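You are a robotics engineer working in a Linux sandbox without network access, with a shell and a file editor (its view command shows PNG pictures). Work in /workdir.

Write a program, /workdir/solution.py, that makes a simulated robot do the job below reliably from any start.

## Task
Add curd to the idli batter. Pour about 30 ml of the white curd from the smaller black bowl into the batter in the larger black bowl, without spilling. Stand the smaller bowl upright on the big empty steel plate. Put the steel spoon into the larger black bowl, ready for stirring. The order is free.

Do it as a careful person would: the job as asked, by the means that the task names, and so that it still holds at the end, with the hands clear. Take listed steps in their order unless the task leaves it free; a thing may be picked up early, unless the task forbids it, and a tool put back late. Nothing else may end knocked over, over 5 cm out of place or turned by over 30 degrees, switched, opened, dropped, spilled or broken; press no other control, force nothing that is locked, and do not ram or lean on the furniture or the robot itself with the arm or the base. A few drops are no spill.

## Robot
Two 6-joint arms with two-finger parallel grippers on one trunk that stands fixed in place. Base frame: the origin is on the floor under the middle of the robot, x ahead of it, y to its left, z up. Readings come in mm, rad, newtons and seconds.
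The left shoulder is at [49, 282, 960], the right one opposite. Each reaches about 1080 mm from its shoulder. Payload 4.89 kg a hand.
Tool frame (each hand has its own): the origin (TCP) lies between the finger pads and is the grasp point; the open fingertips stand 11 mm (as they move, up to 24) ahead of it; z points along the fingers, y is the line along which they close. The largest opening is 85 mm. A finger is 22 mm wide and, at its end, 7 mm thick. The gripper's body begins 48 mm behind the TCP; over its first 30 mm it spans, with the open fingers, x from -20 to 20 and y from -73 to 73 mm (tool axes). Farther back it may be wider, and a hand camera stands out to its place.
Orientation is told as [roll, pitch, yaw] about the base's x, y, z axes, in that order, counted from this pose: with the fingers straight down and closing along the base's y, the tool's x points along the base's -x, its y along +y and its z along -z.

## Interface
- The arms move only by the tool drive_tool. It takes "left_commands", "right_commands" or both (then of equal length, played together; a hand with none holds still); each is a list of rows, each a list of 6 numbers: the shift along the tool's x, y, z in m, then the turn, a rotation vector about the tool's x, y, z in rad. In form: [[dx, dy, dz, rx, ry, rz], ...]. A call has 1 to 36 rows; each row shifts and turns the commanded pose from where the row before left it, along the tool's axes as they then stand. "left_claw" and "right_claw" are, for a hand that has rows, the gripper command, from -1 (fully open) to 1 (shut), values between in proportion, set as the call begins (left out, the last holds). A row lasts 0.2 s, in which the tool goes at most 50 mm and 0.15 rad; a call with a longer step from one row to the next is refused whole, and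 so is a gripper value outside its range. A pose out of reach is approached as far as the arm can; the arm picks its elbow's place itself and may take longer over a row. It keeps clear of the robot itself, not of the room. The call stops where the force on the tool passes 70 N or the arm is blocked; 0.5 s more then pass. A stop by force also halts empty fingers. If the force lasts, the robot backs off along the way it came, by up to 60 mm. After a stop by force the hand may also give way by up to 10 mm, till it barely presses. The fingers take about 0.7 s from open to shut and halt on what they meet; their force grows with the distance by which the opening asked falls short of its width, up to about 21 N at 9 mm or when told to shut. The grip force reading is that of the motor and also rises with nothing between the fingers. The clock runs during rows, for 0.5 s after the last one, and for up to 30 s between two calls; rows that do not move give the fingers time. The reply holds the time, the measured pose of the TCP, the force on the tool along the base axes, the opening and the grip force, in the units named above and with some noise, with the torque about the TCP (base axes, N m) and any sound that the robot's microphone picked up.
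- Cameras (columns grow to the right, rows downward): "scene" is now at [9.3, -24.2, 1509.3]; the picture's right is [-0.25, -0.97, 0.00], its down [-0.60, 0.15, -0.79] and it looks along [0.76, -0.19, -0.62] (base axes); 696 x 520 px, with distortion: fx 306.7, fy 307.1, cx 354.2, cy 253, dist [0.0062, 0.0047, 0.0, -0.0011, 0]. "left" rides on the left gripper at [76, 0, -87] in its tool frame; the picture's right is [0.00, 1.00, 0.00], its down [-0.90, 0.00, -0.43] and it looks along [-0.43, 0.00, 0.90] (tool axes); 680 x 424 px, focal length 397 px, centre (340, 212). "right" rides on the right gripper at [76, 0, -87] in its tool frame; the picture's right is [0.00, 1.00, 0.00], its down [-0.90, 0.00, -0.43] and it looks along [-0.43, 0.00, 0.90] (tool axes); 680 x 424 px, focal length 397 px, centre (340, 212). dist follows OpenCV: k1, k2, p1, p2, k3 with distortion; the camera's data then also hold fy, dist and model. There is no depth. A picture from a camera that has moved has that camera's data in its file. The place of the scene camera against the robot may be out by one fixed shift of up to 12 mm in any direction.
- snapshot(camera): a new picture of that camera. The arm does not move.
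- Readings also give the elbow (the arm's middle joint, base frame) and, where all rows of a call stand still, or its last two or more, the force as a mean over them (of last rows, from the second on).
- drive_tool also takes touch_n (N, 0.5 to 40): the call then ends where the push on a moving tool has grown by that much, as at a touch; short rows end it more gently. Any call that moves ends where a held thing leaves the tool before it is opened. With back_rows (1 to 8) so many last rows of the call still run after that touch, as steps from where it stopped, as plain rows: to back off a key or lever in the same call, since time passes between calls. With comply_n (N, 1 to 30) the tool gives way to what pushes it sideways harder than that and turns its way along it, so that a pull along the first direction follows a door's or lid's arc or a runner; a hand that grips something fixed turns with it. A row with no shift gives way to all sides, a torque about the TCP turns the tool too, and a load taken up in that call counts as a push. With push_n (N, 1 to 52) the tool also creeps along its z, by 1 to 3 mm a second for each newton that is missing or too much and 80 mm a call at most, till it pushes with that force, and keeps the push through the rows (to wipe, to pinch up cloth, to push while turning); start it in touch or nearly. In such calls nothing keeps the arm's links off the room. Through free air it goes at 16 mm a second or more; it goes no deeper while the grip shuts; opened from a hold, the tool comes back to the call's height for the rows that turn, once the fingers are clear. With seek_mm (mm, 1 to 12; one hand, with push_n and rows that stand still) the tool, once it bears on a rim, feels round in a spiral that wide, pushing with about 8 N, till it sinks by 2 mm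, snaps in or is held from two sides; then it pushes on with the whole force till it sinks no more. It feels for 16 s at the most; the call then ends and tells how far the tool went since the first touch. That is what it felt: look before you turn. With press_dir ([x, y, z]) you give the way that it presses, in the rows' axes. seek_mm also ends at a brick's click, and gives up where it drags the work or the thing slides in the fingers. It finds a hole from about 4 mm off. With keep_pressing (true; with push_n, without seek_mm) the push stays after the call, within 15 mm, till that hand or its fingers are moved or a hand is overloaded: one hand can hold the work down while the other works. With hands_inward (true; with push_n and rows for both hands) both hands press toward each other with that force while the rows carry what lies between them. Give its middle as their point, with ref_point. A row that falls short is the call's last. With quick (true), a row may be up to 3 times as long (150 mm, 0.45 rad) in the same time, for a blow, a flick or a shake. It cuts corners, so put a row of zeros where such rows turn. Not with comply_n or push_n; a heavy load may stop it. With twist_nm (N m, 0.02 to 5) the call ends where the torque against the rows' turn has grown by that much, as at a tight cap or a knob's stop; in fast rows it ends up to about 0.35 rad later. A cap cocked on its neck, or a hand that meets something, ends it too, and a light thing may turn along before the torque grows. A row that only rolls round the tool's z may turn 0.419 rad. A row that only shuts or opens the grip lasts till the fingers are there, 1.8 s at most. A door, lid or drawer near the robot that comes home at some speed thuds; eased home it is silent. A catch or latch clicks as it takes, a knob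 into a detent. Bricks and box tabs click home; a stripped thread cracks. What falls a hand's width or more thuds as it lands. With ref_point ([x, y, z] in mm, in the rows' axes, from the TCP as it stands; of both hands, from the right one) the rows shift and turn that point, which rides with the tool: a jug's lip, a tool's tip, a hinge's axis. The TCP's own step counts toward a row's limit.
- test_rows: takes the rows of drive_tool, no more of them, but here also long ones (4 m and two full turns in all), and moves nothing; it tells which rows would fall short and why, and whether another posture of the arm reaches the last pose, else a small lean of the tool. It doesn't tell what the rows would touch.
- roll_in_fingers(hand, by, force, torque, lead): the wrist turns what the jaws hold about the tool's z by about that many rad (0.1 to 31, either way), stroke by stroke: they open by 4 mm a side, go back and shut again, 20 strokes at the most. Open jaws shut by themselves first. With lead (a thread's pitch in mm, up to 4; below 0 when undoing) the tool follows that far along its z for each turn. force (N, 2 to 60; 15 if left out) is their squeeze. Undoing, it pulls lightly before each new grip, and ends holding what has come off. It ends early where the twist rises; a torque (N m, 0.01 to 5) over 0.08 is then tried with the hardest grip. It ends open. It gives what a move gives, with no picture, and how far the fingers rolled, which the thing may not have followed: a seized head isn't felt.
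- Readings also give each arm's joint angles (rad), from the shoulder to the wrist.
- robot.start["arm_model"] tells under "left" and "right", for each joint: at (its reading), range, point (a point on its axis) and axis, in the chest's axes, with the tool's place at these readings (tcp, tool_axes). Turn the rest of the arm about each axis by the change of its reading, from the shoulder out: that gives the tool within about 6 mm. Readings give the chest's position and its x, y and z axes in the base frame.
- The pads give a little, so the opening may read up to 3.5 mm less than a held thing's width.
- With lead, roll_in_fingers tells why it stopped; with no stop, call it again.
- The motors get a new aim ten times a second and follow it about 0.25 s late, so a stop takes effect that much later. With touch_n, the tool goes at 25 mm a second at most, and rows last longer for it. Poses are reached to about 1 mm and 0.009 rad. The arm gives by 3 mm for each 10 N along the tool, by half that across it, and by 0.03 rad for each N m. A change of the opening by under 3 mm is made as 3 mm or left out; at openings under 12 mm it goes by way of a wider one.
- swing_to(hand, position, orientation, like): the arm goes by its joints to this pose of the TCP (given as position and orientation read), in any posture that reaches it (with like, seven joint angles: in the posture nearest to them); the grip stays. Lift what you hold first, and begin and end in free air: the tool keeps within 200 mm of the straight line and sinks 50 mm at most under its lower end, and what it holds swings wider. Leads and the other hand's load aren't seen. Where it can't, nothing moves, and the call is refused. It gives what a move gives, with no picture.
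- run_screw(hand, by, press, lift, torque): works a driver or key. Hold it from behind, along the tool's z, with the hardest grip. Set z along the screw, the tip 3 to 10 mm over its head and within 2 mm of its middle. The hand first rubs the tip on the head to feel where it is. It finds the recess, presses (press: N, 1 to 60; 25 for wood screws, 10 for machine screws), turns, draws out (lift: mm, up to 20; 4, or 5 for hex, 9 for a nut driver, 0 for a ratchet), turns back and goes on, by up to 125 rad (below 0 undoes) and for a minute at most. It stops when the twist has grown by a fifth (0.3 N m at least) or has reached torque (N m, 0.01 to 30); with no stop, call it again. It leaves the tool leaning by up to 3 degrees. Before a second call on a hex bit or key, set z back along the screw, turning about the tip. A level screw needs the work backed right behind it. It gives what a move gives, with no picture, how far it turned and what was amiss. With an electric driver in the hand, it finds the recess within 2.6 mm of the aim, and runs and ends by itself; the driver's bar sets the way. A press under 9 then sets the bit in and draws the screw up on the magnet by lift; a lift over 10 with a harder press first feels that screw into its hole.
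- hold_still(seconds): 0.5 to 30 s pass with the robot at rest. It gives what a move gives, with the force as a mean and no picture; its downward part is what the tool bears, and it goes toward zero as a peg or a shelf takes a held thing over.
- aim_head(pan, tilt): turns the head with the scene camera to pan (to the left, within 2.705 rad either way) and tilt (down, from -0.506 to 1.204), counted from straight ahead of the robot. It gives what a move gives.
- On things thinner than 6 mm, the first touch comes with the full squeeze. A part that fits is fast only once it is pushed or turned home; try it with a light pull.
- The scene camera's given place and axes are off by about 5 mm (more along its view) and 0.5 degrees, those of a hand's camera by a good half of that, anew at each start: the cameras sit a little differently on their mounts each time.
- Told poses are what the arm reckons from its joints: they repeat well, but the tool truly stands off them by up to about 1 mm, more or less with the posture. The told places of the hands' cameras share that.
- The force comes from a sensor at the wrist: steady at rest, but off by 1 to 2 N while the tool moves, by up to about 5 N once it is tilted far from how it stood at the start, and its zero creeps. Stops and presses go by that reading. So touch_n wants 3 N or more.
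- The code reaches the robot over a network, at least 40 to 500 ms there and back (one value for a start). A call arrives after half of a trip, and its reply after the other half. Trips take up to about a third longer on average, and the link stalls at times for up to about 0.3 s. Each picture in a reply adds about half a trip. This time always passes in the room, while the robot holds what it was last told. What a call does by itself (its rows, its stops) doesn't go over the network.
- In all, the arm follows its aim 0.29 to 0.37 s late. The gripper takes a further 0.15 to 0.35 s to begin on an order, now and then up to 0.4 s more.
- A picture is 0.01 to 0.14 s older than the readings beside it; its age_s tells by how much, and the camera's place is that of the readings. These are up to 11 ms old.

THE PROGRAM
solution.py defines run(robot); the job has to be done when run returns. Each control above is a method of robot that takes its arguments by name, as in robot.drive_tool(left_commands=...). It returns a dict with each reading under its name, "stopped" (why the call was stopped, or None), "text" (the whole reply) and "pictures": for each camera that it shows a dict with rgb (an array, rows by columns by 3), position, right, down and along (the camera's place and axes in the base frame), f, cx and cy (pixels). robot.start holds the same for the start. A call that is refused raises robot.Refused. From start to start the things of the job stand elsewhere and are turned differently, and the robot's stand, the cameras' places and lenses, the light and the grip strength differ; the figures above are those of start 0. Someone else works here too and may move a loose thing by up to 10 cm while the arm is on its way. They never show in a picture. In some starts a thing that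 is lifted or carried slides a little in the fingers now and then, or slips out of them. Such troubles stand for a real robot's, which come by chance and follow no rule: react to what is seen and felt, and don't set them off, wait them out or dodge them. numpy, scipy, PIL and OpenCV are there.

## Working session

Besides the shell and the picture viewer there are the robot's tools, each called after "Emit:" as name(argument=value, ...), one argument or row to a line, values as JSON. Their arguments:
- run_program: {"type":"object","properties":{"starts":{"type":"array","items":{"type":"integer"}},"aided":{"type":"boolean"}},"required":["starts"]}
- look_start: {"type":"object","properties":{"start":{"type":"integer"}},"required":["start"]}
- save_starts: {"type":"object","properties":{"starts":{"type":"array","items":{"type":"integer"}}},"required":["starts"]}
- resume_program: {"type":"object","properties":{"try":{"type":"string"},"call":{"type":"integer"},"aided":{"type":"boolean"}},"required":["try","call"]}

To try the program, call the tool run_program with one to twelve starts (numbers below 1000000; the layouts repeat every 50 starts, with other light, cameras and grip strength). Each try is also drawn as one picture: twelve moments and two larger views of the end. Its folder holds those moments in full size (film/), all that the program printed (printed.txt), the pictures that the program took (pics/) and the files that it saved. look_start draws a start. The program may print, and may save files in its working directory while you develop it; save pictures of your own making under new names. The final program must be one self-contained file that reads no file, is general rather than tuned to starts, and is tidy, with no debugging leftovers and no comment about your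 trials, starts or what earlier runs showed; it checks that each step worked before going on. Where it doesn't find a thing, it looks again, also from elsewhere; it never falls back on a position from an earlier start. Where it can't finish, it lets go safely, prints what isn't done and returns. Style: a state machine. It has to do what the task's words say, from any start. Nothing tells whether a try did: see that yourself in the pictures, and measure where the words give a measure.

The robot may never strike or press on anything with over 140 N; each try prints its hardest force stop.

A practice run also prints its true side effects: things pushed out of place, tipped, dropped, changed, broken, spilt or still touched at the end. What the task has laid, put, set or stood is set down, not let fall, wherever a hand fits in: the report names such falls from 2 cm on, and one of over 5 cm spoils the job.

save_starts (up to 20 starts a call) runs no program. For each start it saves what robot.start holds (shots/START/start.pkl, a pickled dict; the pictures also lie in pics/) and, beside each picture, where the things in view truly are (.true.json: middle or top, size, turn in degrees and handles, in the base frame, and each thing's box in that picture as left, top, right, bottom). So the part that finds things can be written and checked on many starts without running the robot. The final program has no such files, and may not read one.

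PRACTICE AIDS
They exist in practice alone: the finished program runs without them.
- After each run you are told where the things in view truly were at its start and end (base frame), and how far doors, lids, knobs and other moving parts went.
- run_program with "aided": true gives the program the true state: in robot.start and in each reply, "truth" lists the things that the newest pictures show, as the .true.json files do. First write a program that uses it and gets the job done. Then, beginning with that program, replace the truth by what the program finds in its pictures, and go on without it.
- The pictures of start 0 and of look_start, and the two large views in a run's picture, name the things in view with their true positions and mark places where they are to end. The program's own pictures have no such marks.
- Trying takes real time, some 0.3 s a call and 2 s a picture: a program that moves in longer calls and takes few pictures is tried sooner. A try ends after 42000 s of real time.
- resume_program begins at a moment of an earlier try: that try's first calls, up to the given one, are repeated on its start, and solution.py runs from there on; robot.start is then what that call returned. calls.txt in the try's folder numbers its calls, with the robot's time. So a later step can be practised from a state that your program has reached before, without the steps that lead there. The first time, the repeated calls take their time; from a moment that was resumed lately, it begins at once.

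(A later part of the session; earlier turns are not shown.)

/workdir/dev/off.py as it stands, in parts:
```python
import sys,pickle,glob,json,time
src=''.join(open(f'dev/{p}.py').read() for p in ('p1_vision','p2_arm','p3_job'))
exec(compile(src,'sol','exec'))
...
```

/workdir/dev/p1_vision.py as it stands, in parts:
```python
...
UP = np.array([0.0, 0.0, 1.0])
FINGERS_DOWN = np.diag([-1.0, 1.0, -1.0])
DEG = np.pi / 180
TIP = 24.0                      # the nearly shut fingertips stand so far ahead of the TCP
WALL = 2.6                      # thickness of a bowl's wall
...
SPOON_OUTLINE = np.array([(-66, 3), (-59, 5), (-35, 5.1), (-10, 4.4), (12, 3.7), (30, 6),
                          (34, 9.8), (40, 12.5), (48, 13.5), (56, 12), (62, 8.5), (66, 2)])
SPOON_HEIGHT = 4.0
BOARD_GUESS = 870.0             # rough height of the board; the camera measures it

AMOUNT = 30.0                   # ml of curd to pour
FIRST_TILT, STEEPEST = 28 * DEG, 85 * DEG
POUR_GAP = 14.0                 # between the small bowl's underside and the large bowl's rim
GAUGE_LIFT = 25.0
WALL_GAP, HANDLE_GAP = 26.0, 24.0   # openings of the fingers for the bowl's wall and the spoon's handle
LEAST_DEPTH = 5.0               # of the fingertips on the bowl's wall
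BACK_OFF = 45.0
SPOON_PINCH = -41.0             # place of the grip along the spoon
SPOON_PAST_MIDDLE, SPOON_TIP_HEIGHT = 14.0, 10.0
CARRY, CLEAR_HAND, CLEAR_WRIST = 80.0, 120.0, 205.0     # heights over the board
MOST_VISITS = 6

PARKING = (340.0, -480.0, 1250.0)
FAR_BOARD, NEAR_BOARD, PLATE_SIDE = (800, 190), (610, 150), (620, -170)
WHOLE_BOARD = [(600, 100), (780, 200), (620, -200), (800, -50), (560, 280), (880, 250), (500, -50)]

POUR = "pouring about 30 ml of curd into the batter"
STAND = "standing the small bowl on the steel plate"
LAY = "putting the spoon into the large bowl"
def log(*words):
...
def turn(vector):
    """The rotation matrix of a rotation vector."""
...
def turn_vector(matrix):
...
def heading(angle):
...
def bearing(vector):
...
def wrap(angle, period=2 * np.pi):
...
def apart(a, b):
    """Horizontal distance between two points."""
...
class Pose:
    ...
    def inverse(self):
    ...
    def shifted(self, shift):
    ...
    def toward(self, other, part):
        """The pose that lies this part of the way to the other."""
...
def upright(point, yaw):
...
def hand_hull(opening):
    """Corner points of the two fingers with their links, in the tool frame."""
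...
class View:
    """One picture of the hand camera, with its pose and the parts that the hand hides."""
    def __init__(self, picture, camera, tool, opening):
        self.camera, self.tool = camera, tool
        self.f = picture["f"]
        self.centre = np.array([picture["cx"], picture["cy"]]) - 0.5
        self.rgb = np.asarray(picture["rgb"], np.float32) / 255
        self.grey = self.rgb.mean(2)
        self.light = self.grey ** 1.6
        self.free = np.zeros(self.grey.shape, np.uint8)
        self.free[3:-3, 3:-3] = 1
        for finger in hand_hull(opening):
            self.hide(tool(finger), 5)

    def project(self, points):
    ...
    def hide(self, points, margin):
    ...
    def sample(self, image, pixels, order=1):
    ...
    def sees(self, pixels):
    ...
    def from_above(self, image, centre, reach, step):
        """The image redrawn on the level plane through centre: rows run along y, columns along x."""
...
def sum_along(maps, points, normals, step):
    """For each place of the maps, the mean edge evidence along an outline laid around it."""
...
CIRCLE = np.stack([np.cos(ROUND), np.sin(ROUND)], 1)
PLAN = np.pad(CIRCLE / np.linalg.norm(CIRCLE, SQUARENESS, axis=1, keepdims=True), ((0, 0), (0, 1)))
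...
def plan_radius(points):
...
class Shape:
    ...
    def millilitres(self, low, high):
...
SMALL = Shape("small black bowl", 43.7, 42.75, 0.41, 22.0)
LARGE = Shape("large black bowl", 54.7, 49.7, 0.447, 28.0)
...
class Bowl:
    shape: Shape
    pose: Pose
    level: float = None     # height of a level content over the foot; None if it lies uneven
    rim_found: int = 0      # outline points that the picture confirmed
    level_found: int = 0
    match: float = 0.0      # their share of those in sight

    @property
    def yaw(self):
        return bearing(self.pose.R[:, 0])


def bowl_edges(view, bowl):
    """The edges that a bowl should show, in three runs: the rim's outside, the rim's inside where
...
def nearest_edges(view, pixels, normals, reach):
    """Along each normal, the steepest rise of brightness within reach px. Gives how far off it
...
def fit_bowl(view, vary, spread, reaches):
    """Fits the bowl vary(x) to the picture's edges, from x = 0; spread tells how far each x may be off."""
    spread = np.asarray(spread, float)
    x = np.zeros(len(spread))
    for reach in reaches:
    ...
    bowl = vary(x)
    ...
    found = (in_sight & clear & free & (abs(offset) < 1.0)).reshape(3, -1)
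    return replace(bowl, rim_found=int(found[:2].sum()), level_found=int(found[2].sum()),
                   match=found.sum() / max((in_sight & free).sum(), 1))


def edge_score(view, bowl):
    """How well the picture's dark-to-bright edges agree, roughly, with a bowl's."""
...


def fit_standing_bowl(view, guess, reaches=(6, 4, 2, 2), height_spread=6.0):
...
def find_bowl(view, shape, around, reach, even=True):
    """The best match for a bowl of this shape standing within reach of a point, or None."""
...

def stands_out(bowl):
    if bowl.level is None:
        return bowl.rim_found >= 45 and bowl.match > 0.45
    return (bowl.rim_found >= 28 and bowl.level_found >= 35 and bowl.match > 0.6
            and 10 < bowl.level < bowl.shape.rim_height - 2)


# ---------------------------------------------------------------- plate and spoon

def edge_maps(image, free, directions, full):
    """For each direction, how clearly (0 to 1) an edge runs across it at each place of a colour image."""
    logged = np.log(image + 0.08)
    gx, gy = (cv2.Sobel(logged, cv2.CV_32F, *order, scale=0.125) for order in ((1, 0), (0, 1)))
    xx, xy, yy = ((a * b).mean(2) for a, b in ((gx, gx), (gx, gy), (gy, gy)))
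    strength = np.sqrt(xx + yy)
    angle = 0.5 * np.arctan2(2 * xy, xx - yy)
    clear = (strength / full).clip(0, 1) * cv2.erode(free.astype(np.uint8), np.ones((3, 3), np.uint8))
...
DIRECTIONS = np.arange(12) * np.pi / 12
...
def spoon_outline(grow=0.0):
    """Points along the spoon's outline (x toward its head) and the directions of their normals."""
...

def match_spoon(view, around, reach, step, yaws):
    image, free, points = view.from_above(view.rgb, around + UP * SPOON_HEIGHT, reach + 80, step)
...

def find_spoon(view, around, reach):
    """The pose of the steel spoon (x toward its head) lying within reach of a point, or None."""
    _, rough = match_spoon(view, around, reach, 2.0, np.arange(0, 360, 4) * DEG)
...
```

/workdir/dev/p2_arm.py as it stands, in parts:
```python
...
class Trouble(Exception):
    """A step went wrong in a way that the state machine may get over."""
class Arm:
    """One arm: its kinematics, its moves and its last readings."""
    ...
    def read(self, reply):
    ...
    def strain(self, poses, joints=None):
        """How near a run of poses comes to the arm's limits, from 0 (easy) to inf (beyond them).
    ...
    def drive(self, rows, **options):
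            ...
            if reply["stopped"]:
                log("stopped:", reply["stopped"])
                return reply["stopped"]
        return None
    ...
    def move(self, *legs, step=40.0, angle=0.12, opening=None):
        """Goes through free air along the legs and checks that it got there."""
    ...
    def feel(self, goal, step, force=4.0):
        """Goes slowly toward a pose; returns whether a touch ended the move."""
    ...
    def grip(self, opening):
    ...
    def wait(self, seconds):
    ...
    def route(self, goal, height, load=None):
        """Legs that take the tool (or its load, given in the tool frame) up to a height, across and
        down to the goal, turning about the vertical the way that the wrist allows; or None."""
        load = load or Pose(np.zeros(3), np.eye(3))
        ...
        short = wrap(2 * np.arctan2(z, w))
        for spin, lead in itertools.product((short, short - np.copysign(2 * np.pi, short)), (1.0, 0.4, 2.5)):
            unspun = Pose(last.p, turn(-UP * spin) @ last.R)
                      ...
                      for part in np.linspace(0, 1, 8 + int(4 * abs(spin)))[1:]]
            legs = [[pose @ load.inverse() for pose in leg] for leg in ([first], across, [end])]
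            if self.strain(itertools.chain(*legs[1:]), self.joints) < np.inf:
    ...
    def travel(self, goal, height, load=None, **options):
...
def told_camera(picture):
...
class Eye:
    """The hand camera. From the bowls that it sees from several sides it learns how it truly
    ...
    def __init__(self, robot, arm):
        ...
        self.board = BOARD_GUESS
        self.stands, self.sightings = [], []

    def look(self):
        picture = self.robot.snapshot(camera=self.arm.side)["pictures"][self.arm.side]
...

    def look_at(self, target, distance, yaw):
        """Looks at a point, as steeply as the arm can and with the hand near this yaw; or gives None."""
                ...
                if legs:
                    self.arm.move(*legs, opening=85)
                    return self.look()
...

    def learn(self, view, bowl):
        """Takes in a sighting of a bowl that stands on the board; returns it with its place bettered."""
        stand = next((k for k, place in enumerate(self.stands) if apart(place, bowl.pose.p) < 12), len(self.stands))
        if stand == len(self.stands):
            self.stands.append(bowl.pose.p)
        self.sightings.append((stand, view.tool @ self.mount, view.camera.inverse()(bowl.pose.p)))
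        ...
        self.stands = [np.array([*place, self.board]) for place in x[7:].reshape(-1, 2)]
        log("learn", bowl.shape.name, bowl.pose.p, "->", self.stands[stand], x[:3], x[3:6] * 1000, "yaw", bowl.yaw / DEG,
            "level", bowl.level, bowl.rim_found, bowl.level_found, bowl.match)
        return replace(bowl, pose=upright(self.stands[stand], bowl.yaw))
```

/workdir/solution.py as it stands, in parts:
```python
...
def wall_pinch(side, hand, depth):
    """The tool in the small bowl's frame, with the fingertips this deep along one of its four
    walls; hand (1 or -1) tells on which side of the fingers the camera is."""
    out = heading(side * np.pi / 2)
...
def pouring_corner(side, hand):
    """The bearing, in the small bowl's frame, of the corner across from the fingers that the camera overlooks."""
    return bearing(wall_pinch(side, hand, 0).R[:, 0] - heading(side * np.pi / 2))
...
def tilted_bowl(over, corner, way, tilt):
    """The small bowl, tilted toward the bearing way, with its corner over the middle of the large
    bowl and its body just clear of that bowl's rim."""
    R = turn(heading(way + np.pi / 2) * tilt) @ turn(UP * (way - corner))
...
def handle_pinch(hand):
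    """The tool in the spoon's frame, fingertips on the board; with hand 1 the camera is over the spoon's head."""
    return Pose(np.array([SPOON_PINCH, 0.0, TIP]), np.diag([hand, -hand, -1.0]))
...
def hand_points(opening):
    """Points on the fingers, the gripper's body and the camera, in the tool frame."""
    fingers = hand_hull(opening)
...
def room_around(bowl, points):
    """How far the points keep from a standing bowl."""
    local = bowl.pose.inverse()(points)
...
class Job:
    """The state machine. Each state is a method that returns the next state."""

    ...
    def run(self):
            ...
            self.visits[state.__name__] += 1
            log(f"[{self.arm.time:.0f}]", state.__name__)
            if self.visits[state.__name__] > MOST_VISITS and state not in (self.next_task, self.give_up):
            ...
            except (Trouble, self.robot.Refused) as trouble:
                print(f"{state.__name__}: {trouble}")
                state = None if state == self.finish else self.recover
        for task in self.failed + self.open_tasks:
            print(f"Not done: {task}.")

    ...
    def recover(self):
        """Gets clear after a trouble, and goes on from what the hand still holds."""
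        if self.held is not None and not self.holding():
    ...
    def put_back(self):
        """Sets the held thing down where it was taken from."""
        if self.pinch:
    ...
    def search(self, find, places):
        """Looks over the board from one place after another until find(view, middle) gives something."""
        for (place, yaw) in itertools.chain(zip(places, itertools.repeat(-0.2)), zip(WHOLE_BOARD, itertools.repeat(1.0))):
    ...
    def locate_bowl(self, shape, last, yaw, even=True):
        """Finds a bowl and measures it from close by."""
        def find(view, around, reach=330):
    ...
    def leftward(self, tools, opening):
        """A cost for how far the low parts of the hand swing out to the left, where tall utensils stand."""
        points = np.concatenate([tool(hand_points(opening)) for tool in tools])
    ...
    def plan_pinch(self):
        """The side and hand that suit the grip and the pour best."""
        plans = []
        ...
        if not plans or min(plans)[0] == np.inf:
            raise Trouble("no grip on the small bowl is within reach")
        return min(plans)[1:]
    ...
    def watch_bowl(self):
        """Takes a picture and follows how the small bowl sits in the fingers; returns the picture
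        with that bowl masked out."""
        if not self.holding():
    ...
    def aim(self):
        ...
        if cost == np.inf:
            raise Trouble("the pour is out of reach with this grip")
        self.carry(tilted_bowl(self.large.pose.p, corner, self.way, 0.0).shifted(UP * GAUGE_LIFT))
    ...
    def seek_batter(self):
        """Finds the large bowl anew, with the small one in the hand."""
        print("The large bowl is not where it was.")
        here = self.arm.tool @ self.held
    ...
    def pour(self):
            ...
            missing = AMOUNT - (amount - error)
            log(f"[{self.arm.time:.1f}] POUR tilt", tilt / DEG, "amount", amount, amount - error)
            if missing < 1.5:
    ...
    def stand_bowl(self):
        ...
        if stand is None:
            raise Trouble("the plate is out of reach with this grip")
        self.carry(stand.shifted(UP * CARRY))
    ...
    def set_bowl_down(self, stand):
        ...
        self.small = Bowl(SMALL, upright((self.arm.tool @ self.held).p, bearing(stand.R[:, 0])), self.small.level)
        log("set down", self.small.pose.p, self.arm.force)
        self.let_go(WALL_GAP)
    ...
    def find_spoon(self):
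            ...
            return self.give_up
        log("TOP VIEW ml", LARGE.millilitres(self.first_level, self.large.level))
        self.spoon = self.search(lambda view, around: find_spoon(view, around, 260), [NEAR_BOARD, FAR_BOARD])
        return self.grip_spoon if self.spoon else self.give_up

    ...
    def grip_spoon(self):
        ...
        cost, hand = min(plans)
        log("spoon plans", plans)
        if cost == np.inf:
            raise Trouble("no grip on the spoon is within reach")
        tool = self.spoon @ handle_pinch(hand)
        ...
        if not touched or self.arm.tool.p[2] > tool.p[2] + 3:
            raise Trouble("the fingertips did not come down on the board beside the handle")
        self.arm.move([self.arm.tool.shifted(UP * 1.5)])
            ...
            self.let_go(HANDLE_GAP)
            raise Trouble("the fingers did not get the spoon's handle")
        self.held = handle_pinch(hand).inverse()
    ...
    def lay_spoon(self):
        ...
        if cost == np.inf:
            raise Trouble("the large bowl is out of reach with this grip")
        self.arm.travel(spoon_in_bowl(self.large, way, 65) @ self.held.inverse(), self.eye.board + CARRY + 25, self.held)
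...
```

View /workdir/m.png

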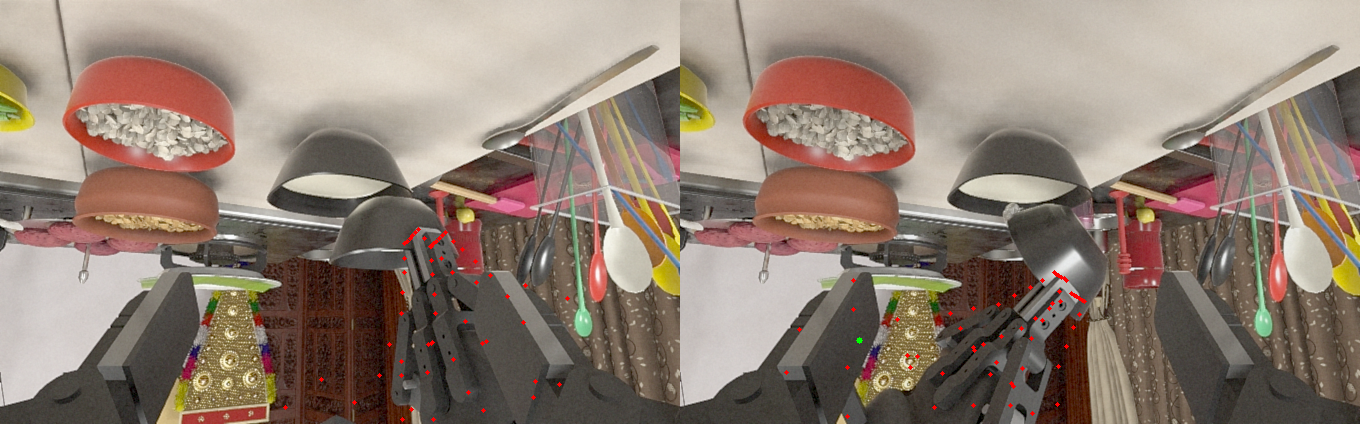

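```bash
cd /workdir && python - <<'E'
s=open('dev/p1_vision.py').read()
old=s[s.index("AMOUNT = 30.0"):s.index("PARKING =")]
new='''AMOUNT = 30.0                   # ml of curd to pour
# Curd is a paste: it stops flowing with so many ml left in the small bowl at these tilts (degrees).
KEPT_AT_TILT = np.array([(40, 97.0), (50, 74.5), (56, 62.0), (62, 51.0), (70, 39.0), (85, 22.0)])
DRY_TILT, STEEPEST = 30 * DEG, 80 * DEG     # no curd leaves the bowl up to the first
POUR_GAP = 14.0                 # between the small bowl's underside and the large bowl's rim
GAUGE_LIFT = 20.0
WALL_GAP, HANDLE_GAP = 26.0, 24.0   # openings of the fingers for the bowl's wall and the spoon's handle
LEAST_DEPTH = 7.0               # of the fingertips on the bowl's wall
BACK_OFF = 45.0
HANDLE_PLACES = (-14.0, -4.0, -21.0, 5.0)   # for the grip along the spoon, in the order tried
SPOON_PAST_MIDDLE, SPOON_TIP_HEIGHT, SPOON_OVER_RIM = 12.0, 8.0, 11.0
CARRY, CLEAR_HAND, CLEAR_WRIST = 78.0, 120.0, 205.0     # heights over the board
MOST_VISITS = 7

'''
s=s.replace(old,new)
s=s.replace('''    match: float = 0.0      # their share of those in sight
''','''    match: float = 0.0      # their share of those in sight
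    black: float = 0.0      # share of the rim in sight that shows black
''')
old=s[s.index("    return replace(bowl, rim_found=int"):s.index("def edge_score")]
new='''    rim = view.project(bowl.pose(PLAN * (bowl.shape.rim - 0.3) + UP * bowl.shape.rim_height))
    black = view.sample(view.grey, rim[view.sees(rim)]) < 0.5 * view.bright
    return replace(bowl, rim_found=int(found[:2].sum()), level_found=int(found[2].sum()),
                   match=found.sum() / max((in_sight & free).sum(), 1), black=black.sum() / max(black.size, 1))


def edge_count(view, bowl):
    """How many of a bowl's outline points lie on sharp edges of the picture."""
    pixels, normals, in_sight = bowl_edges(view, bowl)
    offset, clear, free = nearest_edges(view, pixels, normals, 3)
    return np.exp(-(offset / 1.5) ** 2)[in_sight & clear & free].sum()


'''
s=s.replace(old,new)
s=s.replace('''        self.light = self.grey ** 1.6
''','''        self.light = self.grey ** 1.6
        self.bright = np.percentile(self.grey, 85)
''')
old=s[s.index("def match_spoon"):]
new='''def match_outline(view, middle, reach, step, yaws, part=slice(None), least_seen=1.0, loneliness=0.6):
    """The best score and pose for a part of the spoon's outline within reach of a point, at that
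    point's height. Loneliness is the weight of having nothing but bare board around it."""
    image, free, points = view.from_above(view.rgb, middle, reach + 80, step)
    maps, clear = edge_maps(image, free, DIRECTIONS, 0.035 * step ** 0.5)
    if step > 1:
        maps = [cv2.dilate(one, np.ones((2, 2), np.uint8)) for one in maps]
    busy = np.where(free, np.maximum(clear, image.mean(2) < 0.4 * view.bright), 0.5 * least_seen).astype(np.float32)
    outside = np.linalg.norm(points[..., :2] - middle[:2], axis=-1) > reach
    outline, normals = (one[part] for one in spoon_outline())
    margin = spoon_outline(11.0)[0][part][::2]
    best = (-np.inf, None)
    for yaw in yaws:
        spin = turn(UP * yaw)[:2, :2].T
        score = sum_along(maps, outline @ spin, normals + yaw, step)
        if least_seen < 1:
            score /= np.maximum(sum_along([free.astype(np.float32)], outline @ spin, normals, step), least_seen)
        score -= loneliness * sum_along([busy], margin @ spin, normals[::2], step)
        score[outside] = -1
        place = np.unravel_index(score.argmax(), score.shape)
        if score[place] > best[0]:
            best = (score[place], upright(points[place], yaw))
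    return best


def confirm_spoon(view, spoon, least_seen):
    """The bettered pose of the spoon if it lies on the board about as given, or None."""
    yaws = bearing(spoon.R[:, 0]) + np.arange(-4, 4.1, 0.5) * DEG
    score, seen = match_outline(view, spoon.p + UP * SPOON_HEIGHT, 6, 0.8, yaws, least_seen=least_seen)
    log("spoon", score, seen.p - spoon.p)
    return seen.shifted(-UP * SPOON_HEIGHT) if score > 0.45 else None


def find_spoon(view, around, reach):
    """The pose of the steel spoon (x toward its head) lying within reach of a point, or None."""
    _, rough = match_outline(view, around + UP * SPOON_HEIGHT, reach, 2.0, np.arange(0, 360, 4) * DEG)
    return confirm_spoon(view, rough.shifted(-UP * SPOON_HEIGHT), 1.0)


def handle_shows(view, bowl, way):
    """Whether the spoon's handle runs out over the large bowl's rim near the bearing way."""
    outline = spoon_outline()[0]
    handle = (-60 < outline[:, 0]) & (outline[:, 0] < -5)
    middle = bowl.pose.p + heading(way) * 35 + UP * (LARGE.rim_height + 6)
    score, seen = match_outline(view, middle, 24, 0.8, way + np.pi + np.arange(-24, 24.1, 1.5) * DEG, handle, loneliness=0)
    log("handle", score, seen.p - middle, wrap(bearing(seen.R[:, 0]) - way - np.pi) / DEG)
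    return score > 0.5
'''
s=s.replace(old,new)
old=s[s.index("def stands_out"):s.index("# ---------------------------------------------------------------- plate and spoon")]
new='''def stands_out(bowl):
    if bowl.level is None:
        return bowl.rim_found >= 45 and bowl.black > 0.7
    return (bowl.rim_found >= 28 and bowl.level_found >= 35 and bowl.match > 0.6
            and 10 < bowl.level < bowl.shape.rim_height - 2)


def confirm_bowl(view, bowl, height_spread=1.0):
    """The bowl as the picture shows it, perhaps in part only, if it stands about as given; or None."""
    seen = fit_standing_bowl(view, bowl, (12, 7, 4, 2, 2), height_spread)
    log("confirm", bowl.shape.name[:5], seen.pose.p - bowl.pose.p, seen.level, seen.rim_found, seen.level_found, seen.match, seen.black)
    there = seen.rim_found + seen.level_found >= 20 and seen.black > 0.6 and apart(seen.pose.p, bowl.pose.p) < 8
    return seen if there else None


'''
s=s.replace(old,new)
open('dev/p1_vision.py','w').write(s)

s=open('dev/p2_arm.py').read()
old=s[s.index("        for spin, lead in itertools.product"):s.index("            legs = [[pose @ load")]
new='''        spins = (short, short - np.copysign(2 * np.pi, short))
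        for spin, inward, lead in itertools.product(spins, (0, 80, 160), (1.0, 0.4, 2.5)):
            unspun = Pose(last.p, turn(-UP * spin) @ last.R)
            across = [Pose(first.toward(last, part ** (1 / lead)).p - (inward * np.sin(np.pi * part), 0, 0),
                           turn(UP * spin * part) @ first.toward(unspun, part).R)
                      for part in np.linspace(0, 1, 8 + int(4 * abs(spin)))[1:]]
'''
s=s.replace(old,new)
s=s.replace('''down to the goal, turning about the vertical the way that the wrist allows; or None."""''','''down to the goal, turning about the vertical and bending inward as the arm needs; or None."""''')
s=s.replace("self.arm.move(*legs, opening=85)","self.arm.move(*legs, opening=opening)")
s=s.replace("def look_at(self, target, distance, yaw):","def look_at(self, target, distance, yaw, opening=85):")
s=s.replace("        self.stands, self.sightings = [], []\n","        self.stands, self.sightings = [], []\n        self.first_valid = 0        # the stands before this one have been left since\n")
old=s[s.index("        stand = next((k for k, place"):s.index("        if stand == len(self.stands):")]
new='''        stand = next((k for k, place in enumerate(self.stands)
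                      if k >= self.first_valid and apart(place, bowl.pose.p) < 12), len(self.stands))
'''
s=s.replace(old,new)
s=s.replace('''    def learn(self''','''    def forget_stands(self):
        self.first_valid = len(self.stands)

    def learn(self''')
old=s[s.index('        log("learn"'):s.index("        return replace(bowl, pose=upright(self.stands")]
s=s.replace(old,'        log("learn", bowl.shape.name[:5], self.stands[stand], "level", bowl.level, bowl.rim_found, bowl.level_found, bowl.black)\n')
s=s.replace('''                log("stopped:", reply["stopped"])\n''','''                log("stopped:", reply["stopped"][:70])\n''')
open('dev/p2_arm.py','w').write(s)
E
cat > dev/p3_job.py <<'E'


# ---------------------------------------------------------------- poses for the job

def wall_pinch(side, hand, depth):
    """The tool in the small bowl's frame, with the fingertips this deep along one of its four
    walls; hand (1 or -1) tells on which side of the fingers the camera is."""
    out = heading(side * np.pi / 2)
    lean = np.arctan(SMALL.slope)
    z = -np.sin(lean) * out - np.cos(lean) * UP
    y = hand * (np.cos(lean) * out - np.sin(lean) * UP)
    top = out * SMALL.rim + UP * SMALL.rim_height - z * WALL / 2
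    return Pose(top + z * (depth - TIP), np.stack([np.cross(y, z), y, z], 1))


def pouring_corner(side, hand):
    """The bearing, in the small bowl's frame, of the corner across from the fingers that the camera overlooks."""
    return bearing(wall_pinch(side, hand, 0).R[:, 0] - heading(side * np.pi / 2))


def lip_of(corner):
    return heading(corner) * SMALL.rim / plan_radius(heading(corner)) + UP * SMALL.rim_height


def tilted_bowl(over, corner, way, tilt):
    """The small bowl, tilted toward the bearing way, with its corner over the middle of the large
    bowl and its body just clear of that bowl's rim."""
    R = turn(heading(way + np.pi / 2) * tilt) @ turn(UP * (way - corner))
    place = over - R @ lip_of(corner)
    place[2] = over[2] + LARGE.rim_height + POUR_GAP - (SMALL.body() @ R.T)[:, 2].min()
    return Pose(place, R)


def tilt_that_keeps(millilitres):
    tilts, kept = KEPT_AT_TILT[::-1].T
    return min(np.interp(millilitres, kept, tilts) * DEG, STEEPEST)


def handle_pinch(hand, place):
    """The tool in the spoon's frame, fingertips on the board; with hand 1 the camera is over the spoon's head."""
    return Pose(np.array([place, 0.0, TIP]), np.diag([hand, -hand, -1.0]))


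def spoon_in_bowl(bowl, way):
    """The spoon with its head at the bottom of the large bowl and its handle just over the rim at the bearing way."""
    rim = LARGE.rim / plan_radius(heading(way - bowl.yaw))
    slant = np.arctan2(LARGE.rim_height + WALL / 2 + SPOON_OVER_RIM - SPOON_TIP_HEIGHT, rim + SPOON_PAST_MIDDLE)
    R = turn(UP * (way + np.pi)) @ turn([0, slant, 0])
    tip = bowl.pose.p - heading(way) * SPOON_PAST_MIDDLE + UP * SPOON_TIP_HEIGHT
    return Pose(tip - R @ [SPOON_OUTLINE[-1, 0], 0, SPOON_HEIGHT], R)


CAMERA_BOX = np.array(list(itertools.product((60, 98), (-25, 25), (-70, -110))), float)


def hand_points(opening):
    """Points on the fingers, the gripper's body and the camera, in the tool frame."""
    fingers = hand_hull(opening)
    between = [(finger[:-2] + finger[2:]) / 2 for finger in fingers]
    body = [(42 * x, 42 * y, z) for x, y in CIRCLE[::15] for z in (-80, -140)]
    return np.concatenate([*fingers, *between, body, CAMERA_BOX])


def room_around(bowl, points):
    """How far the points keep from a standing bowl."""
    local = bowl.pose.inverse()(points)
    return np.maximum(plan_radius(local) - bowl.shape.rim, local[:, 2] - bowl.shape.rim_height).min() - WALL / 2


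# ---------------------------------------------------------------- the job

class Job:
    """The state machine. Each state is a method that returns the next state."""

    def __init__(self, robot):
        self.robot = robot
        self.arm = Arm(robot, "left")
        self.eye = Eye(robot, self.arm)
        self.arm.lowest_wrist = BOARD_GUESS + CLEAR_WRIST
        self.large = self.small = self.plate = self.spoon = None    # where each was last seen
        self.held = None            # the held thing's pose in the tool frame
        self.pinch = None           # side and hand of the grip on the small bowl, while it is held
        self.curd = None            # ml in the small bowl at first
        self.first_level = None     # of the batter, before any curd
        self.way = None             # bearing of the pour, and later of the spoon's handle
        self.tilt = 0.0             # the steepest that the small bowl has been
        self.wet_corner = None      # bearing of the corner poured from, when the bowl was last let go
        self.open_tasks, self.failed = [POUR, STAND, LAY], []
        self.visits = Counter()

    def run(self):
        state = self.park
        while state:
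            self.visits[state.__name__] += 1
            log(f"[{self.arm.time:.0f}]", state.__name__)
            if self.visits[state.__name__] > MOST_VISITS and state != self.next_task:
                state = self.give_up
            try:
                state = state()
            except (Trouble, self.robot.Refused) as trouble:
                print(f"{state.__name__}: {trouble}")
                state = None if state == self.finish else self.recover
        for task in self.failed + self.open_tasks:
            print(f"Not done: {task}.")

    # ---- between the tasks

    def park(self):
        Arm(self.robot, "right").move([Pose(np.array(PARKING), FINGERS_DOWN)])
        return self.next_task

    def next_task(self):
        if STAND in self.open_tasks and self.plate is None:
            return self.find_plate
        if POUR in self.open_tasks:
            return self.find_batter
        if STAND in self.open_tasks:
            return self.find_curd
        return self.find_spoon if LAY in self.open_tasks else self.finish

    def recover(self):
        """Gets clear after a trouble, and goes on from what the hand still holds."""
        if self.held is not None:
            if self.holding():
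                return self.put_back
            self.note_release(self.on_board((self.arm.tool @ self.held).p))
        self.rise(CLEAR_HAND)
        return self.next_task

    def put_back(self):
        """Sets the held thing down where it was taken from."""
        if self.pinch:
            self.level_bowl()
            self.set_down(self.small.pose, WALL_GAP)
        else:
            self.set_down(self.spoon, HANDLE_GAP)
        return self.next_task

    def give_up(self):
        """Leaves the present task undone."""
        if not self.open_tasks:
            return None
        self.close(self.open_tasks[0], done=False)
        return self.recover

    def finish(self):
        self.rise(CLEAR_HAND + 80)
        return None

    def close(self, task, done=True):
        self.open_tasks.remove(task)
        self.visits.clear()
        if not done:
            self.failed.append(task)

    # ---- moving and holding

    def rise(self, height):
        lift = self.eye.board + height - self.arm.tool.p[2]
        if lift > 1:
            self.arm.move([self.arm.tool.shifted(UP * lift)], step=25)

    def holding(self):
        return self.arm.opening > (1.5 if self.pinch else 6.5)

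    def check_hold(self):
        if not self.holding():
            raise Trouble("the held thing has left the fingers")

    def carry(self, pose):
        """Takes the held thing to a pose, high enough to pass over all that stands on the board."""
        self.arm.travel(pose @ self.held.inverse(), self.eye.board + CARRY, self.held, step=25, angle=0.09)
        self.check_hold()

    def set_down(self, pose, opening):
        """Lowers the held thing till it is borne, near the given pose, and lets go of it."""
        self.carry(pose.shifted(UP * CARRY))
        tool = pose @ self.held.inverse()
        touched = self.arm.feel(tool.shifted(UP * 14), 5) or self.arm.feel(tool.shifted(-UP * 8), 1.5, 3.5)
        self.check_hold()
        log("set down", touched, self.arm.tool.p - tool.p, self.arm.force)
        if not touched or self.arm.tool.p[2] > tool.p[2] + 16:
            raise Trouble("the held thing found no proper ground")
        self.let_go(opening, pose.p)

    def let_go(self, opening, place):
        self.arm.grip(opening)
        self.note_release(place)
        self.back_off()

    def back_off(self):
        self.arm.move([self.arm.tool.shifted(-self.arm.tool.R[:, 2] * BACK_OFF)], step=12)

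    def note_release(self, place):
        """Notes that the held thing is out of the hand, and where it should be now."""
        pose = upright(place, bearing((self.arm.tool @ self.held).R[:, 0]))
        if self.pinch:
            self.small = Bowl(SMALL, pose, None if self.tilt else self.small.level)
            if self.tilt:
                self.wet_corner = self.small.yaw + pouring_corner(*self.pinch)
        else:
            self.spoon = pose
        self.held = self.pinch = None
        self.eye.forget_stands()

    def leftward(self, tools, opening):
        """A cost for how far the low parts of the hand swing out to the left, where tall utensils stand."""
        points = np.concatenate([tool(hand_points(opening)) for tool in tools])
        low = points[points[:, 2] < self.eye.board + 175]
        known = max(bowl.pose.p[1] for bowl in (self.small, self.large) if bowl)
        return max(0.0, low[:, 1].max(initial=-np.inf) - known - 60) / 40

    # ---- finding things

    def on_board(self, point):
        return np.array([point[0], point[1], self.eye.board])

    def search(self, find, places):
        """Looks over the board from one place after another until find(view, middle) gives something."""
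        for place, yaw in [(place, -0.2) for place in places] + [(place, 1.0) for place in WHOLE_BOARD]:
            view = self.eye.look_at(self.on_board(place), 400, yaw, None if self.held else 85)
            found = view and find(view, self.on_board(place))
            if found is not None:
                return found
        return None

    def locate_bowl(self, shape, last, yaw):
        """Finds a bowl and measures it from close by."""
        def find(view, around, reach=330):
            bowl = find_bowl(view, shape, around, reach) if shape == LARGE or not self.tilt else None
            if bowl:
                return self.eye.learn(view, bowl)
            return find_bowl(view, shape, around, reach, even=False) if shape == SMALL and self.curd else None

        for _ in range(3):
            last = last or self.search(find, [FAR_BOARD, NEAR_BOARD])
            if last is None:
                break
            view = self.eye.look_at(last.pose.p + UP * 30, 215, yaw, None if self.held else 85)
            bowl = view and find(view, last.pose.p, 130)
            if bowl and apart(bowl.pose.p, last.pose.p) < 30:
                return bowl
            last = bowl
        return None

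    def find_plate(self):
        self.plate = self.search(lambda view, around: find_plate(view, around, 220), [PLATE_SIDE])
        if self.plate is None:
            self.close(STAND, done=False)
        return self.next_task

    def find_batter(self):
        self.large = self.locate_bowl(LARGE, self.large, -1.2)
        if self.large is None:
            return self.give_up
        self.first_level = self.first_level or self.large.level
        return self.find_curd

    def find_curd(self):
        self.small = self.locate_bowl(SMALL, self.small, 1.4)
        if self.small is None:
            return self.give_up
        self.curd = self.curd or SMALL.millilitres(WALL, self.small.level)
        log("curd", self.curd)
        return self.grip_bowl

    # ---- gripping the small bowl

    def best_way(self, held, corner, now):
        """The cost and bearing of the easiest way to pour, for a bowl whose corner points to the bearing now."""
        costs = []
        for way in now + np.arange(-150, 151, 30) * DEG:
            tools = [tilted_bowl(self.large.pose.p, corner, way, tilt) @ held.inverse()
                     for tilt in np.linspace(0, STEEPEST, 5)]
            costs.append((self.arm.strain(tools) + self.leftward(tools, 0) + 0.2 * abs(way - now), way))
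        return min(costs)

    def plan_pinch(self):
        """The side and hand that suit the grip and the pour best."""
        plans = [(np.inf, 0, 0)]
        for side, hand in itertools.product(range(4), (1, -1)):
            pinch = wall_pinch(side, hand, 14)
            tool = self.small.pose @ pinch
            back = tool.shifted(-tool.R[:, 2] * BACK_OFF)
            cost = self.arm.strain([back.shifted(UP * 60), back, tool, tool.shifted(UP * CARRY)])
            if cost == np.inf or (self.large and room_around(self.large, tool(hand_points(WALL_GAP))) < 4):
                continue
            out = self.small.yaw + side * np.pi / 2
            cost += self.leftward([tool], WALL_GAP) + 3 * max(0.0, -np.sin(out) - 0.5)
            if self.wet_corner is not None:
                cost += 4 * max(0.0, np.cos(out - self.wet_corner))
            if POUR in self.open_tasks:
                corner = pouring_corner(side, hand)
                cost += self.best_way(pinch.inverse(), corner, self.small.yaw + corner)[0]
            plans.append((cost, side, hand))
        log("pinches", [(round(float(c), 1), s, h) for c, s, h in sorted(plans)[:3]])
        if min(plans)[0] == np.inf:
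            raise Trouble("no grip on the small bowl is within reach")
        return min(plans)[1:]

    def grip_bowl(self):
        side, hand = self.plan_pinch()
        headroom = SMALL.rim_height + WALL / 2 - (self.small.level or 27.0)
        pinch = wall_pinch(side, hand, np.clip(headroom * np.hypot(1, SMALL.slope) - 1, 10, 18))
        tool = self.small.pose @ pinch
        self.arm.travel(tool.shifted(-tool.R[:, 2] * BACK_OFF), self.eye.board + CLEAR_HAND, opening=WALL_GAP)
        view = self.eye.look()
        seen = confirm_bowl(view, self.small, 6.0 if self.small.level else 1.0)
        if seen is None:
            raise Trouble("the small bowl is not where it was")
        self.small = self.eye.learn(view, seen) if seen.level and stands_out(seen) else seen
        tool = self.small.pose @ pinch
        self.arm.move([tool.shifted(-tool.R[:, 2] * 25)], step=15)
        blocked = self.arm.feel(tool, 4) and np.linalg.norm(self.arm.tool.p - tool.p) > 3
        if blocked or confirm_bowl(self.eye.look(), self.small) is None:
            self.back_off()
            raise Trouble("the small bowl's wall is not between the fingers")
        self.arm.grip(0)
        if not 1.5 < self.arm.opening < 7:
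            self.arm.grip(WALL_GAP)
            self.back_off()
            raise Trouble("the fingers did not get the small bowl's wall")
        self.pinch, self.held = (side, hand), self.arm.tool.inverse() @ self.small.pose
        self.arm.move([self.arm.tool.shifted(UP * 10)], step=5)
        self.watch_bowl()
        self.check_depth()
        return self.aim if POUR in self.open_tasks else self.stand_bowl

    def watch_bowl(self):
        """Takes a picture and follows how the small bowl sits in the fingers; returns the picture
        with that bowl masked out."""
        self.check_hold()
        view = self.eye.look()
        level = None if self.tilt else self.small.level
        if self.tilt:
            rim = PLAN * SMALL.rim + UP * SMALL.rim_height
            wet = np.linalg.norm(rim - lip_of(pouring_corner(*self.pinch)), axis=1) < 24
            view.hide((view.tool @ self.held)(rim[wet]), 18)
        counts = [edge_count(view, Bowl(SMALL, view.tool @ self.held.shifted(UP * slide), level)) for slide in range(12)]
        if max(counts) > 1.3 * counts[0] + 6:
            self.held = self.held.shifted(UP * np.argmax(counts))
        if level:
            def slid(x):
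                spin, tips = turn(x[3:]), UP * (TIP - 6)
                return Bowl(SMALL, view.tool @ Pose(tips - spin @ tips + x[:3], spin) @ self.held, level)
            seen = fit_bowl(view, slid, (2, 0.5, 2, 0.015, 0.04, 0.005), (10, 6, 3, 2, 2))
            if seen.rim_found >= 20 and seen.level_found >= 15:
                self.held = view.tool.inverse() @ seen.pose
        log("held", int(counts[0]), int(max(counts)), "depth", self.depth(), turn_vector(self.held.R @ wall_pinch(*self.pinch, 0).R) / DEG)
        view.hide((view.tool @ self.held)(SMALL.body()), 8)
        return view

    def depth(self):
        """How far the fingertips reach down the small bowl's wall."""
        return TIP + WALL / 2 - self.held(lip_of(self.pinch[0] * np.pi / 2))[2]

    def check_depth(self):
        if self.depth() < LEAST_DEPTH:
            raise Trouble("the small bowl has slid toward the fingertips")

    # ---- pouring

    def pouring_tool(self, tilt):
        return tilted_bowl(self.large.pose.p, pouring_corner(*self.pinch), self.way, tilt) @ self.held.inverse()

    def present_tilt(self):
        return np.arccos((self.arm.tool @ self.held).R[2, 2].clip(-1, 1))

    def tilt_to(self, tilt, angle):
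        now = self.present_tilt()
        tilts = np.linspace(now, tilt, 2 + int(abs(tilt - now) / (5 * DEG)))[1:]
        self.arm.move([self.pouring_tool(one) for one in tilts], step=12, angle=angle)

    def level_bowl(self):
        """Turns the small bowl upright over the large one and lets its lip drip off."""
        if self.present_tilt() > 15 * DEG:
            self.tilt_to(0.0, 0.08)
            self.arm.wait(2)

    def aim(self):
        """Brings the small bowl over the large one."""
        corner = pouring_corner(*self.pinch)
        cost, self.way = self.best_way(self.held, corner, bearing((self.arm.tool @ self.held).R @ heading(corner)))
        log("way", self.way / DEG, cost)
        if cost == np.inf:
            raise Trouble("the pour is out of reach with this grip")
        self.carry(tilted_bowl(self.large.pose.p, corner, self.way, 0.0).shifted(UP * GAUGE_LIFT))
        seen = confirm_bowl(self.watch_bowl(), self.large)
        self.check_depth()
        if seen is None:
            return self.seek_batter
        self.large = replace(seen, pose=upright(self.on_board(seen.pose.p), seen.yaw))
        return self.pour

    def seek_batter(self):
        """Finds the large bowl anew, with the small one in the hand."""
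        print("The large bowl is not where it was.")
        here = self.arm.tool @ self.held
        for shift in ((0, 0, 90), (-70, 0, 90), (0, -70, 90)):
            legs = self.arm.route(here.shifted(np.array(shift)) @ self.held.inverse(), 0, self.held)
            if legs:
                self.arm.move(*legs, step=25)
                seen = find_bowl(self.watch_bowl(), LARGE, self.large.pose.p, 150)
                if seen:
                    self.large = replace(seen, pose=upright(self.on_board(seen.pose.p), seen.yaw))
                    return self.aim
        return self.put_back

    def pour(self):
        """Tilts the small bowl in steps, up to where it keeps all its curd but the amount wanted."""
        last = tilt_that_keeps(self.curd - AMOUNT)
        steps = last - np.arange(EXTRA + 4, -1, -1) * 3 * DEG + EXTRA * 3 * DEG
        self.arm.move([self.pouring_tool(0.0)], step=15)
        for tilt in (DRY_TILT, *steps[steps > self.tilt - DEG]):
            self.tilt = max(self.tilt, tilt)
            self.tilt_to(tilt, 0.06 if tilt == DRY_TILT else 0.03)
            if tilt > DRY_TILT:
                self.arm.wait(1.5)
            seen = confirm_bowl(self.watch_bowl(), self.large)
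            if seen is None:
                self.level_bowl()
                return self.seek_batter
            self.large = replace(self.large, level=seen.level)
            log(f"[{self.arm.time:.1f}] POUR tilt", tilt / DEG, "gauge", LARGE.millilitres(self.first_level, seen.level), truth(self.eye))
        self.level_bowl()
        return self.check_pour

    def check_pour(self):
        self.arm.move([self.pouring_tool(0.0).shifted(UP * GAUGE_LIFT)], step=15)
        seen = confirm_bowl(self.watch_bowl(), self.large)
        log("GAUGE", seen and LARGE.millilitres(self.first_level, seen.level))
        self.close(POUR)
        self.check_depth()
        return self.stand_bowl if STAND in self.open_tasks else self.put_back

    # ---- standing the small bowl on the plate

    def best_stand(self, place):
        """The small bowl's pose at a place, turned as suits the arm."""
        now = bearing((self.arm.tool @ self.held).R[:, 0])
        cost, yaw = min((self.arm.strain([upright(place + UP * height, yaw) @ self.held.inverse() for height in (170, 0)])
                         + 0.2 * abs(yaw - now), yaw) for yaw in now + np.arange(-150, 151, 30) * DEG)
        if cost == np.inf:
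            raise Trouble("the plate is out of reach with this grip")
        return upright(place, yaw)

    def stand_bowl(self):
        stand = self.best_stand(self.on_board(self.plate))
        self.carry(stand.shifted(UP * CARRY))
        if find_plate(self.watch_bowl(), stand.p, 20) is None:
            self.carry(stand.shifted(UP * 170))
            self.plate = find_plate(self.watch_bowl(), stand.p, 130)
            if self.plate is None:
                raise Trouble("the plate is not where it was")
            if apart(self.plate, stand.p) > 20:
                return self.stand_bowl
        self.set_down(stand, WALL_GAP)
        return self.check_bowl

    def check_bowl(self):
        """Checks from above, and if need be from another side, that the small bowl stands on the plate."""
        for yaw in (0.8, -0.8):
            view = self.eye.look_at(self.small.pose.p + UP * 20, 330, yaw)
            bowl = view and confirm_bowl(view, self.small, 4.0)
            plate = find_plate(view, self.small.pose.p, 130) if view else None
            if bowl and plate is not None and apart(plate, bowl.pose.p) < 55:
                self.close(STAND)
                return self.next_task
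        self.plate = None
        raise Trouble("the small bowl is not seen standing on the plate")

    # ---- the spoon

    def find_spoon(self):
        self.large = self.locate_bowl(LARGE, self.large, 0.6)
        if self.large is None:
            return self.give_up
        log("TOP VIEW ml", LARGE.millilitres(self.first_level, self.large.level), survey(self))
        places = [NEAR_BOARD, FAR_BOARD] if self.spoon is None else [self.spoon.p, NEAR_BOARD]
        self.spoon = self.search(lambda view, around: find_spoon(view, around, 260), places)
        return self.grip_spoon if self.spoon else self.give_up

    def best_rest(self, held, now):
        """The cost and bearing of the easiest place on the large bowl's rim for the handle, which points to the bearing now."""
        costs = []
        for way in self.large.yaw + np.arange(0, 360, 45) * DEG:
            tool = spoon_in_bowl(self.large, way) @ held.inverse()
            tools = [tool.shifted(UP * 70), tool]
            low_camera = max(0.0, self.eye.board + 80 - tool(CAMERA_BOX)[:, 2].min()) / 30
            costs.append((self.arm.strain(tools) + self.leftward(tools, HANDLE_GAP) + low_camera + 0.1 * abs(wrap(way - now)), way))
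        return min(costs)

    def plan_handle_pinch(self, place):
        plans = []
        for hand in (1, -1):
            pinch = handle_pinch(hand, place)
            tool = self.spoon @ pinch
            cost = self.arm.strain([tool.shifted(UP * 110), tool]) + self.leftward([tool], HANDLE_GAP)
            plans.append((cost + self.best_rest(pinch.inverse(), bearing(-self.spoon.R[:, 0]))[0], hand))
        log("spoon plans", np.array(plans).ravel())
        if min(plans)[0] == np.inf:
            raise Trouble("no grip on the spoon is within reach")
        return handle_pinch(min(plans)[1], place)

    def grip_spoon(self):
        pinch = self.plan_handle_pinch(HANDLE_PLACES[(self.visits["grip_spoon"] - 1) // 2 % len(HANDLE_PLACES)])
        above = Pose(self.spoon.p + UP * 115, self.spoon.R @ pinch.R)
        self.arm.travel(above, self.eye.board + CLEAR_HAND, opening=85)
        seen = find_spoon(self.eye.look(), self.spoon.p, 110)
        if seen is None:
            raise Trouble("the spoon is not where it was")
        moved = apart(seen.p, self.spoon.p) > 20 or seen.R[:, 0] @ self.spoon.R[:, 0] < 0.95
        self.spoon = seen
        if moved:
            return self.grip_spoon
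        tool = self.spoon @ pinch
        self.arm.move([tool.shifted(UP * 75)], opening=HANDLE_GAP)
        if self.arm.feel(tool.shifted(UP * 12), 5) and self.arm.tool.p[2] > tool.p[2] + 15:
            raise Trouble("the fingers met something on their way to the spoon")
        self.spoon = confirm_spoon(self.eye.look(), self.spoon, 0.35)
        if self.spoon is None:
            raise Trouble("the spoon is not under the fingers")
        tool = self.spoon @ pinch
        self.arm.move([tool.shifted(UP * 9)])
        touched = self.arm.feel(tool.shifted(-UP * 5), 1.0)
        log("touch", touched, self.arm.tool.p - tool.p, self.arm.force)
        if not touched or self.arm.tool.p[2] > tool.p[2] + 2.5:
            raise Trouble("the fingertips did not come down on the board beside the handle")
        self.arm.grip(0)
        log("shut", self.arm.tool.p - tool.p, self.arm.force, self.arm.opening)
        if not 7 < self.arm.opening < 13:
            self.arm.grip(HANDLE_GAP)
            raise Trouble("the fingers did not get the spoon's handle")
        self.held = pinch.inverse()
        self.arm.move([self.arm.tool.shifted(UP * 12)], step=6)
        self.check_hold()
        return self.lay_spoon

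    def lay_spoon(self):
        cost, self.way = self.best_rest(self.held, bearing(-(self.arm.tool @ self.held).R[:, 0]))
        log("rest", self.way / DEG, cost)
        if cost == np.inf:
            raise Trouble("the large bowl is out of reach with this grip")
        rest = spoon_in_bowl(self.large, self.way)
        for height in (62, 32):
            if height > 50:
                self.carry(rest.shifted(UP * height))
            else:
                self.arm.feel(rest.shifted(UP * height) @ self.held.inverse(), 5)
            view = self.eye.look()
            view.hide((view.tool @ self.held)(list(itertools.product((-68, 68), (-15, 15), (0, 8)))), 3)
            if confirm_bowl(view, self.large) is None:
                return self.seek_batter_with_spoon
        self.arm.feel(rest @ self.held.inverse(), 3)
        log("laid", self.arm.force, self.arm.tool.p - (rest @ self.held.inverse()).p, self.arm.opening, truth(self.eye, "steel spoon"))
        self.check_hold()
        if (self.arm.tool @ self.held).p[2] > rest.p[2] + 8:
            raise Trouble("the spoon met something on its way into the batter")
        self.let_go(HANDLE_GAP, self.spoon.p)
        return self.check_spoon

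    def seek_batter_with_spoon(self):
        print("The large bowl is not where it was.")
        self.rise(CLEAR_HAND + 40)
        self.large = self.locate_bowl(LARGE, self.large, 0.6)
        return self.lay_spoon if self.large else self.give_up

    def check_spoon(self):
        """Checks from above, and if need be from another side, that the handle stands out of the large bowl."""
        self.rise(CLEAR_HAND + 30)
        for yaw in (0.6, -0.6):
            view = self.eye.look_at(self.large.pose.p + heading(self.way) * 45 + UP * 55, 230, yaw)
            if view and confirm_bowl(view, self.large) and handle_shows(view, self.large, self.way):
                self.close(LAY)
                return self.next_task
        raise Trouble("the spoon is not seen in the large bowl")


def run(robot):
    Job(robot).run()
E
cat > dev/p4_dev.py <<'E'


EXTRA = 2
def truth(eye, name="small black bowl"):
    t = next((t for t in getattr(eye, "truth", None) or [] if t["name"] == name), None)
    return t and (t["centre"], t["tilt"])
def _look(self):
    reply = self.robot.snapshot(camera=self.arm.side); self.truth = reply.get("truth")
    picture = reply["pictures"][self.arm.side]
    told = told_camera(picture)
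    return View(picture, told @ self.error, told @ self.mount.inverse(), self.arm.opening)
Eye.look = _look
def survey(job):
    return ""
E
cat > dev/mk.sh <<'E'
cd /workdir; cat dev/p1_vision.py dev/p2_arm.py dev/p3_job.py dev/p4_dev.py > solution.py; python -c "import ast;ast.parse(open('solution.py').read())"; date
E
sed -i "s/('p1_vision','p2_arm','p3_job')/('p1_vision','p2_arm','p3_job','p4_dev')/" dev/off.py; sh dev/mk.sh
```

```text
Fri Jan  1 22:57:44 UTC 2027
```

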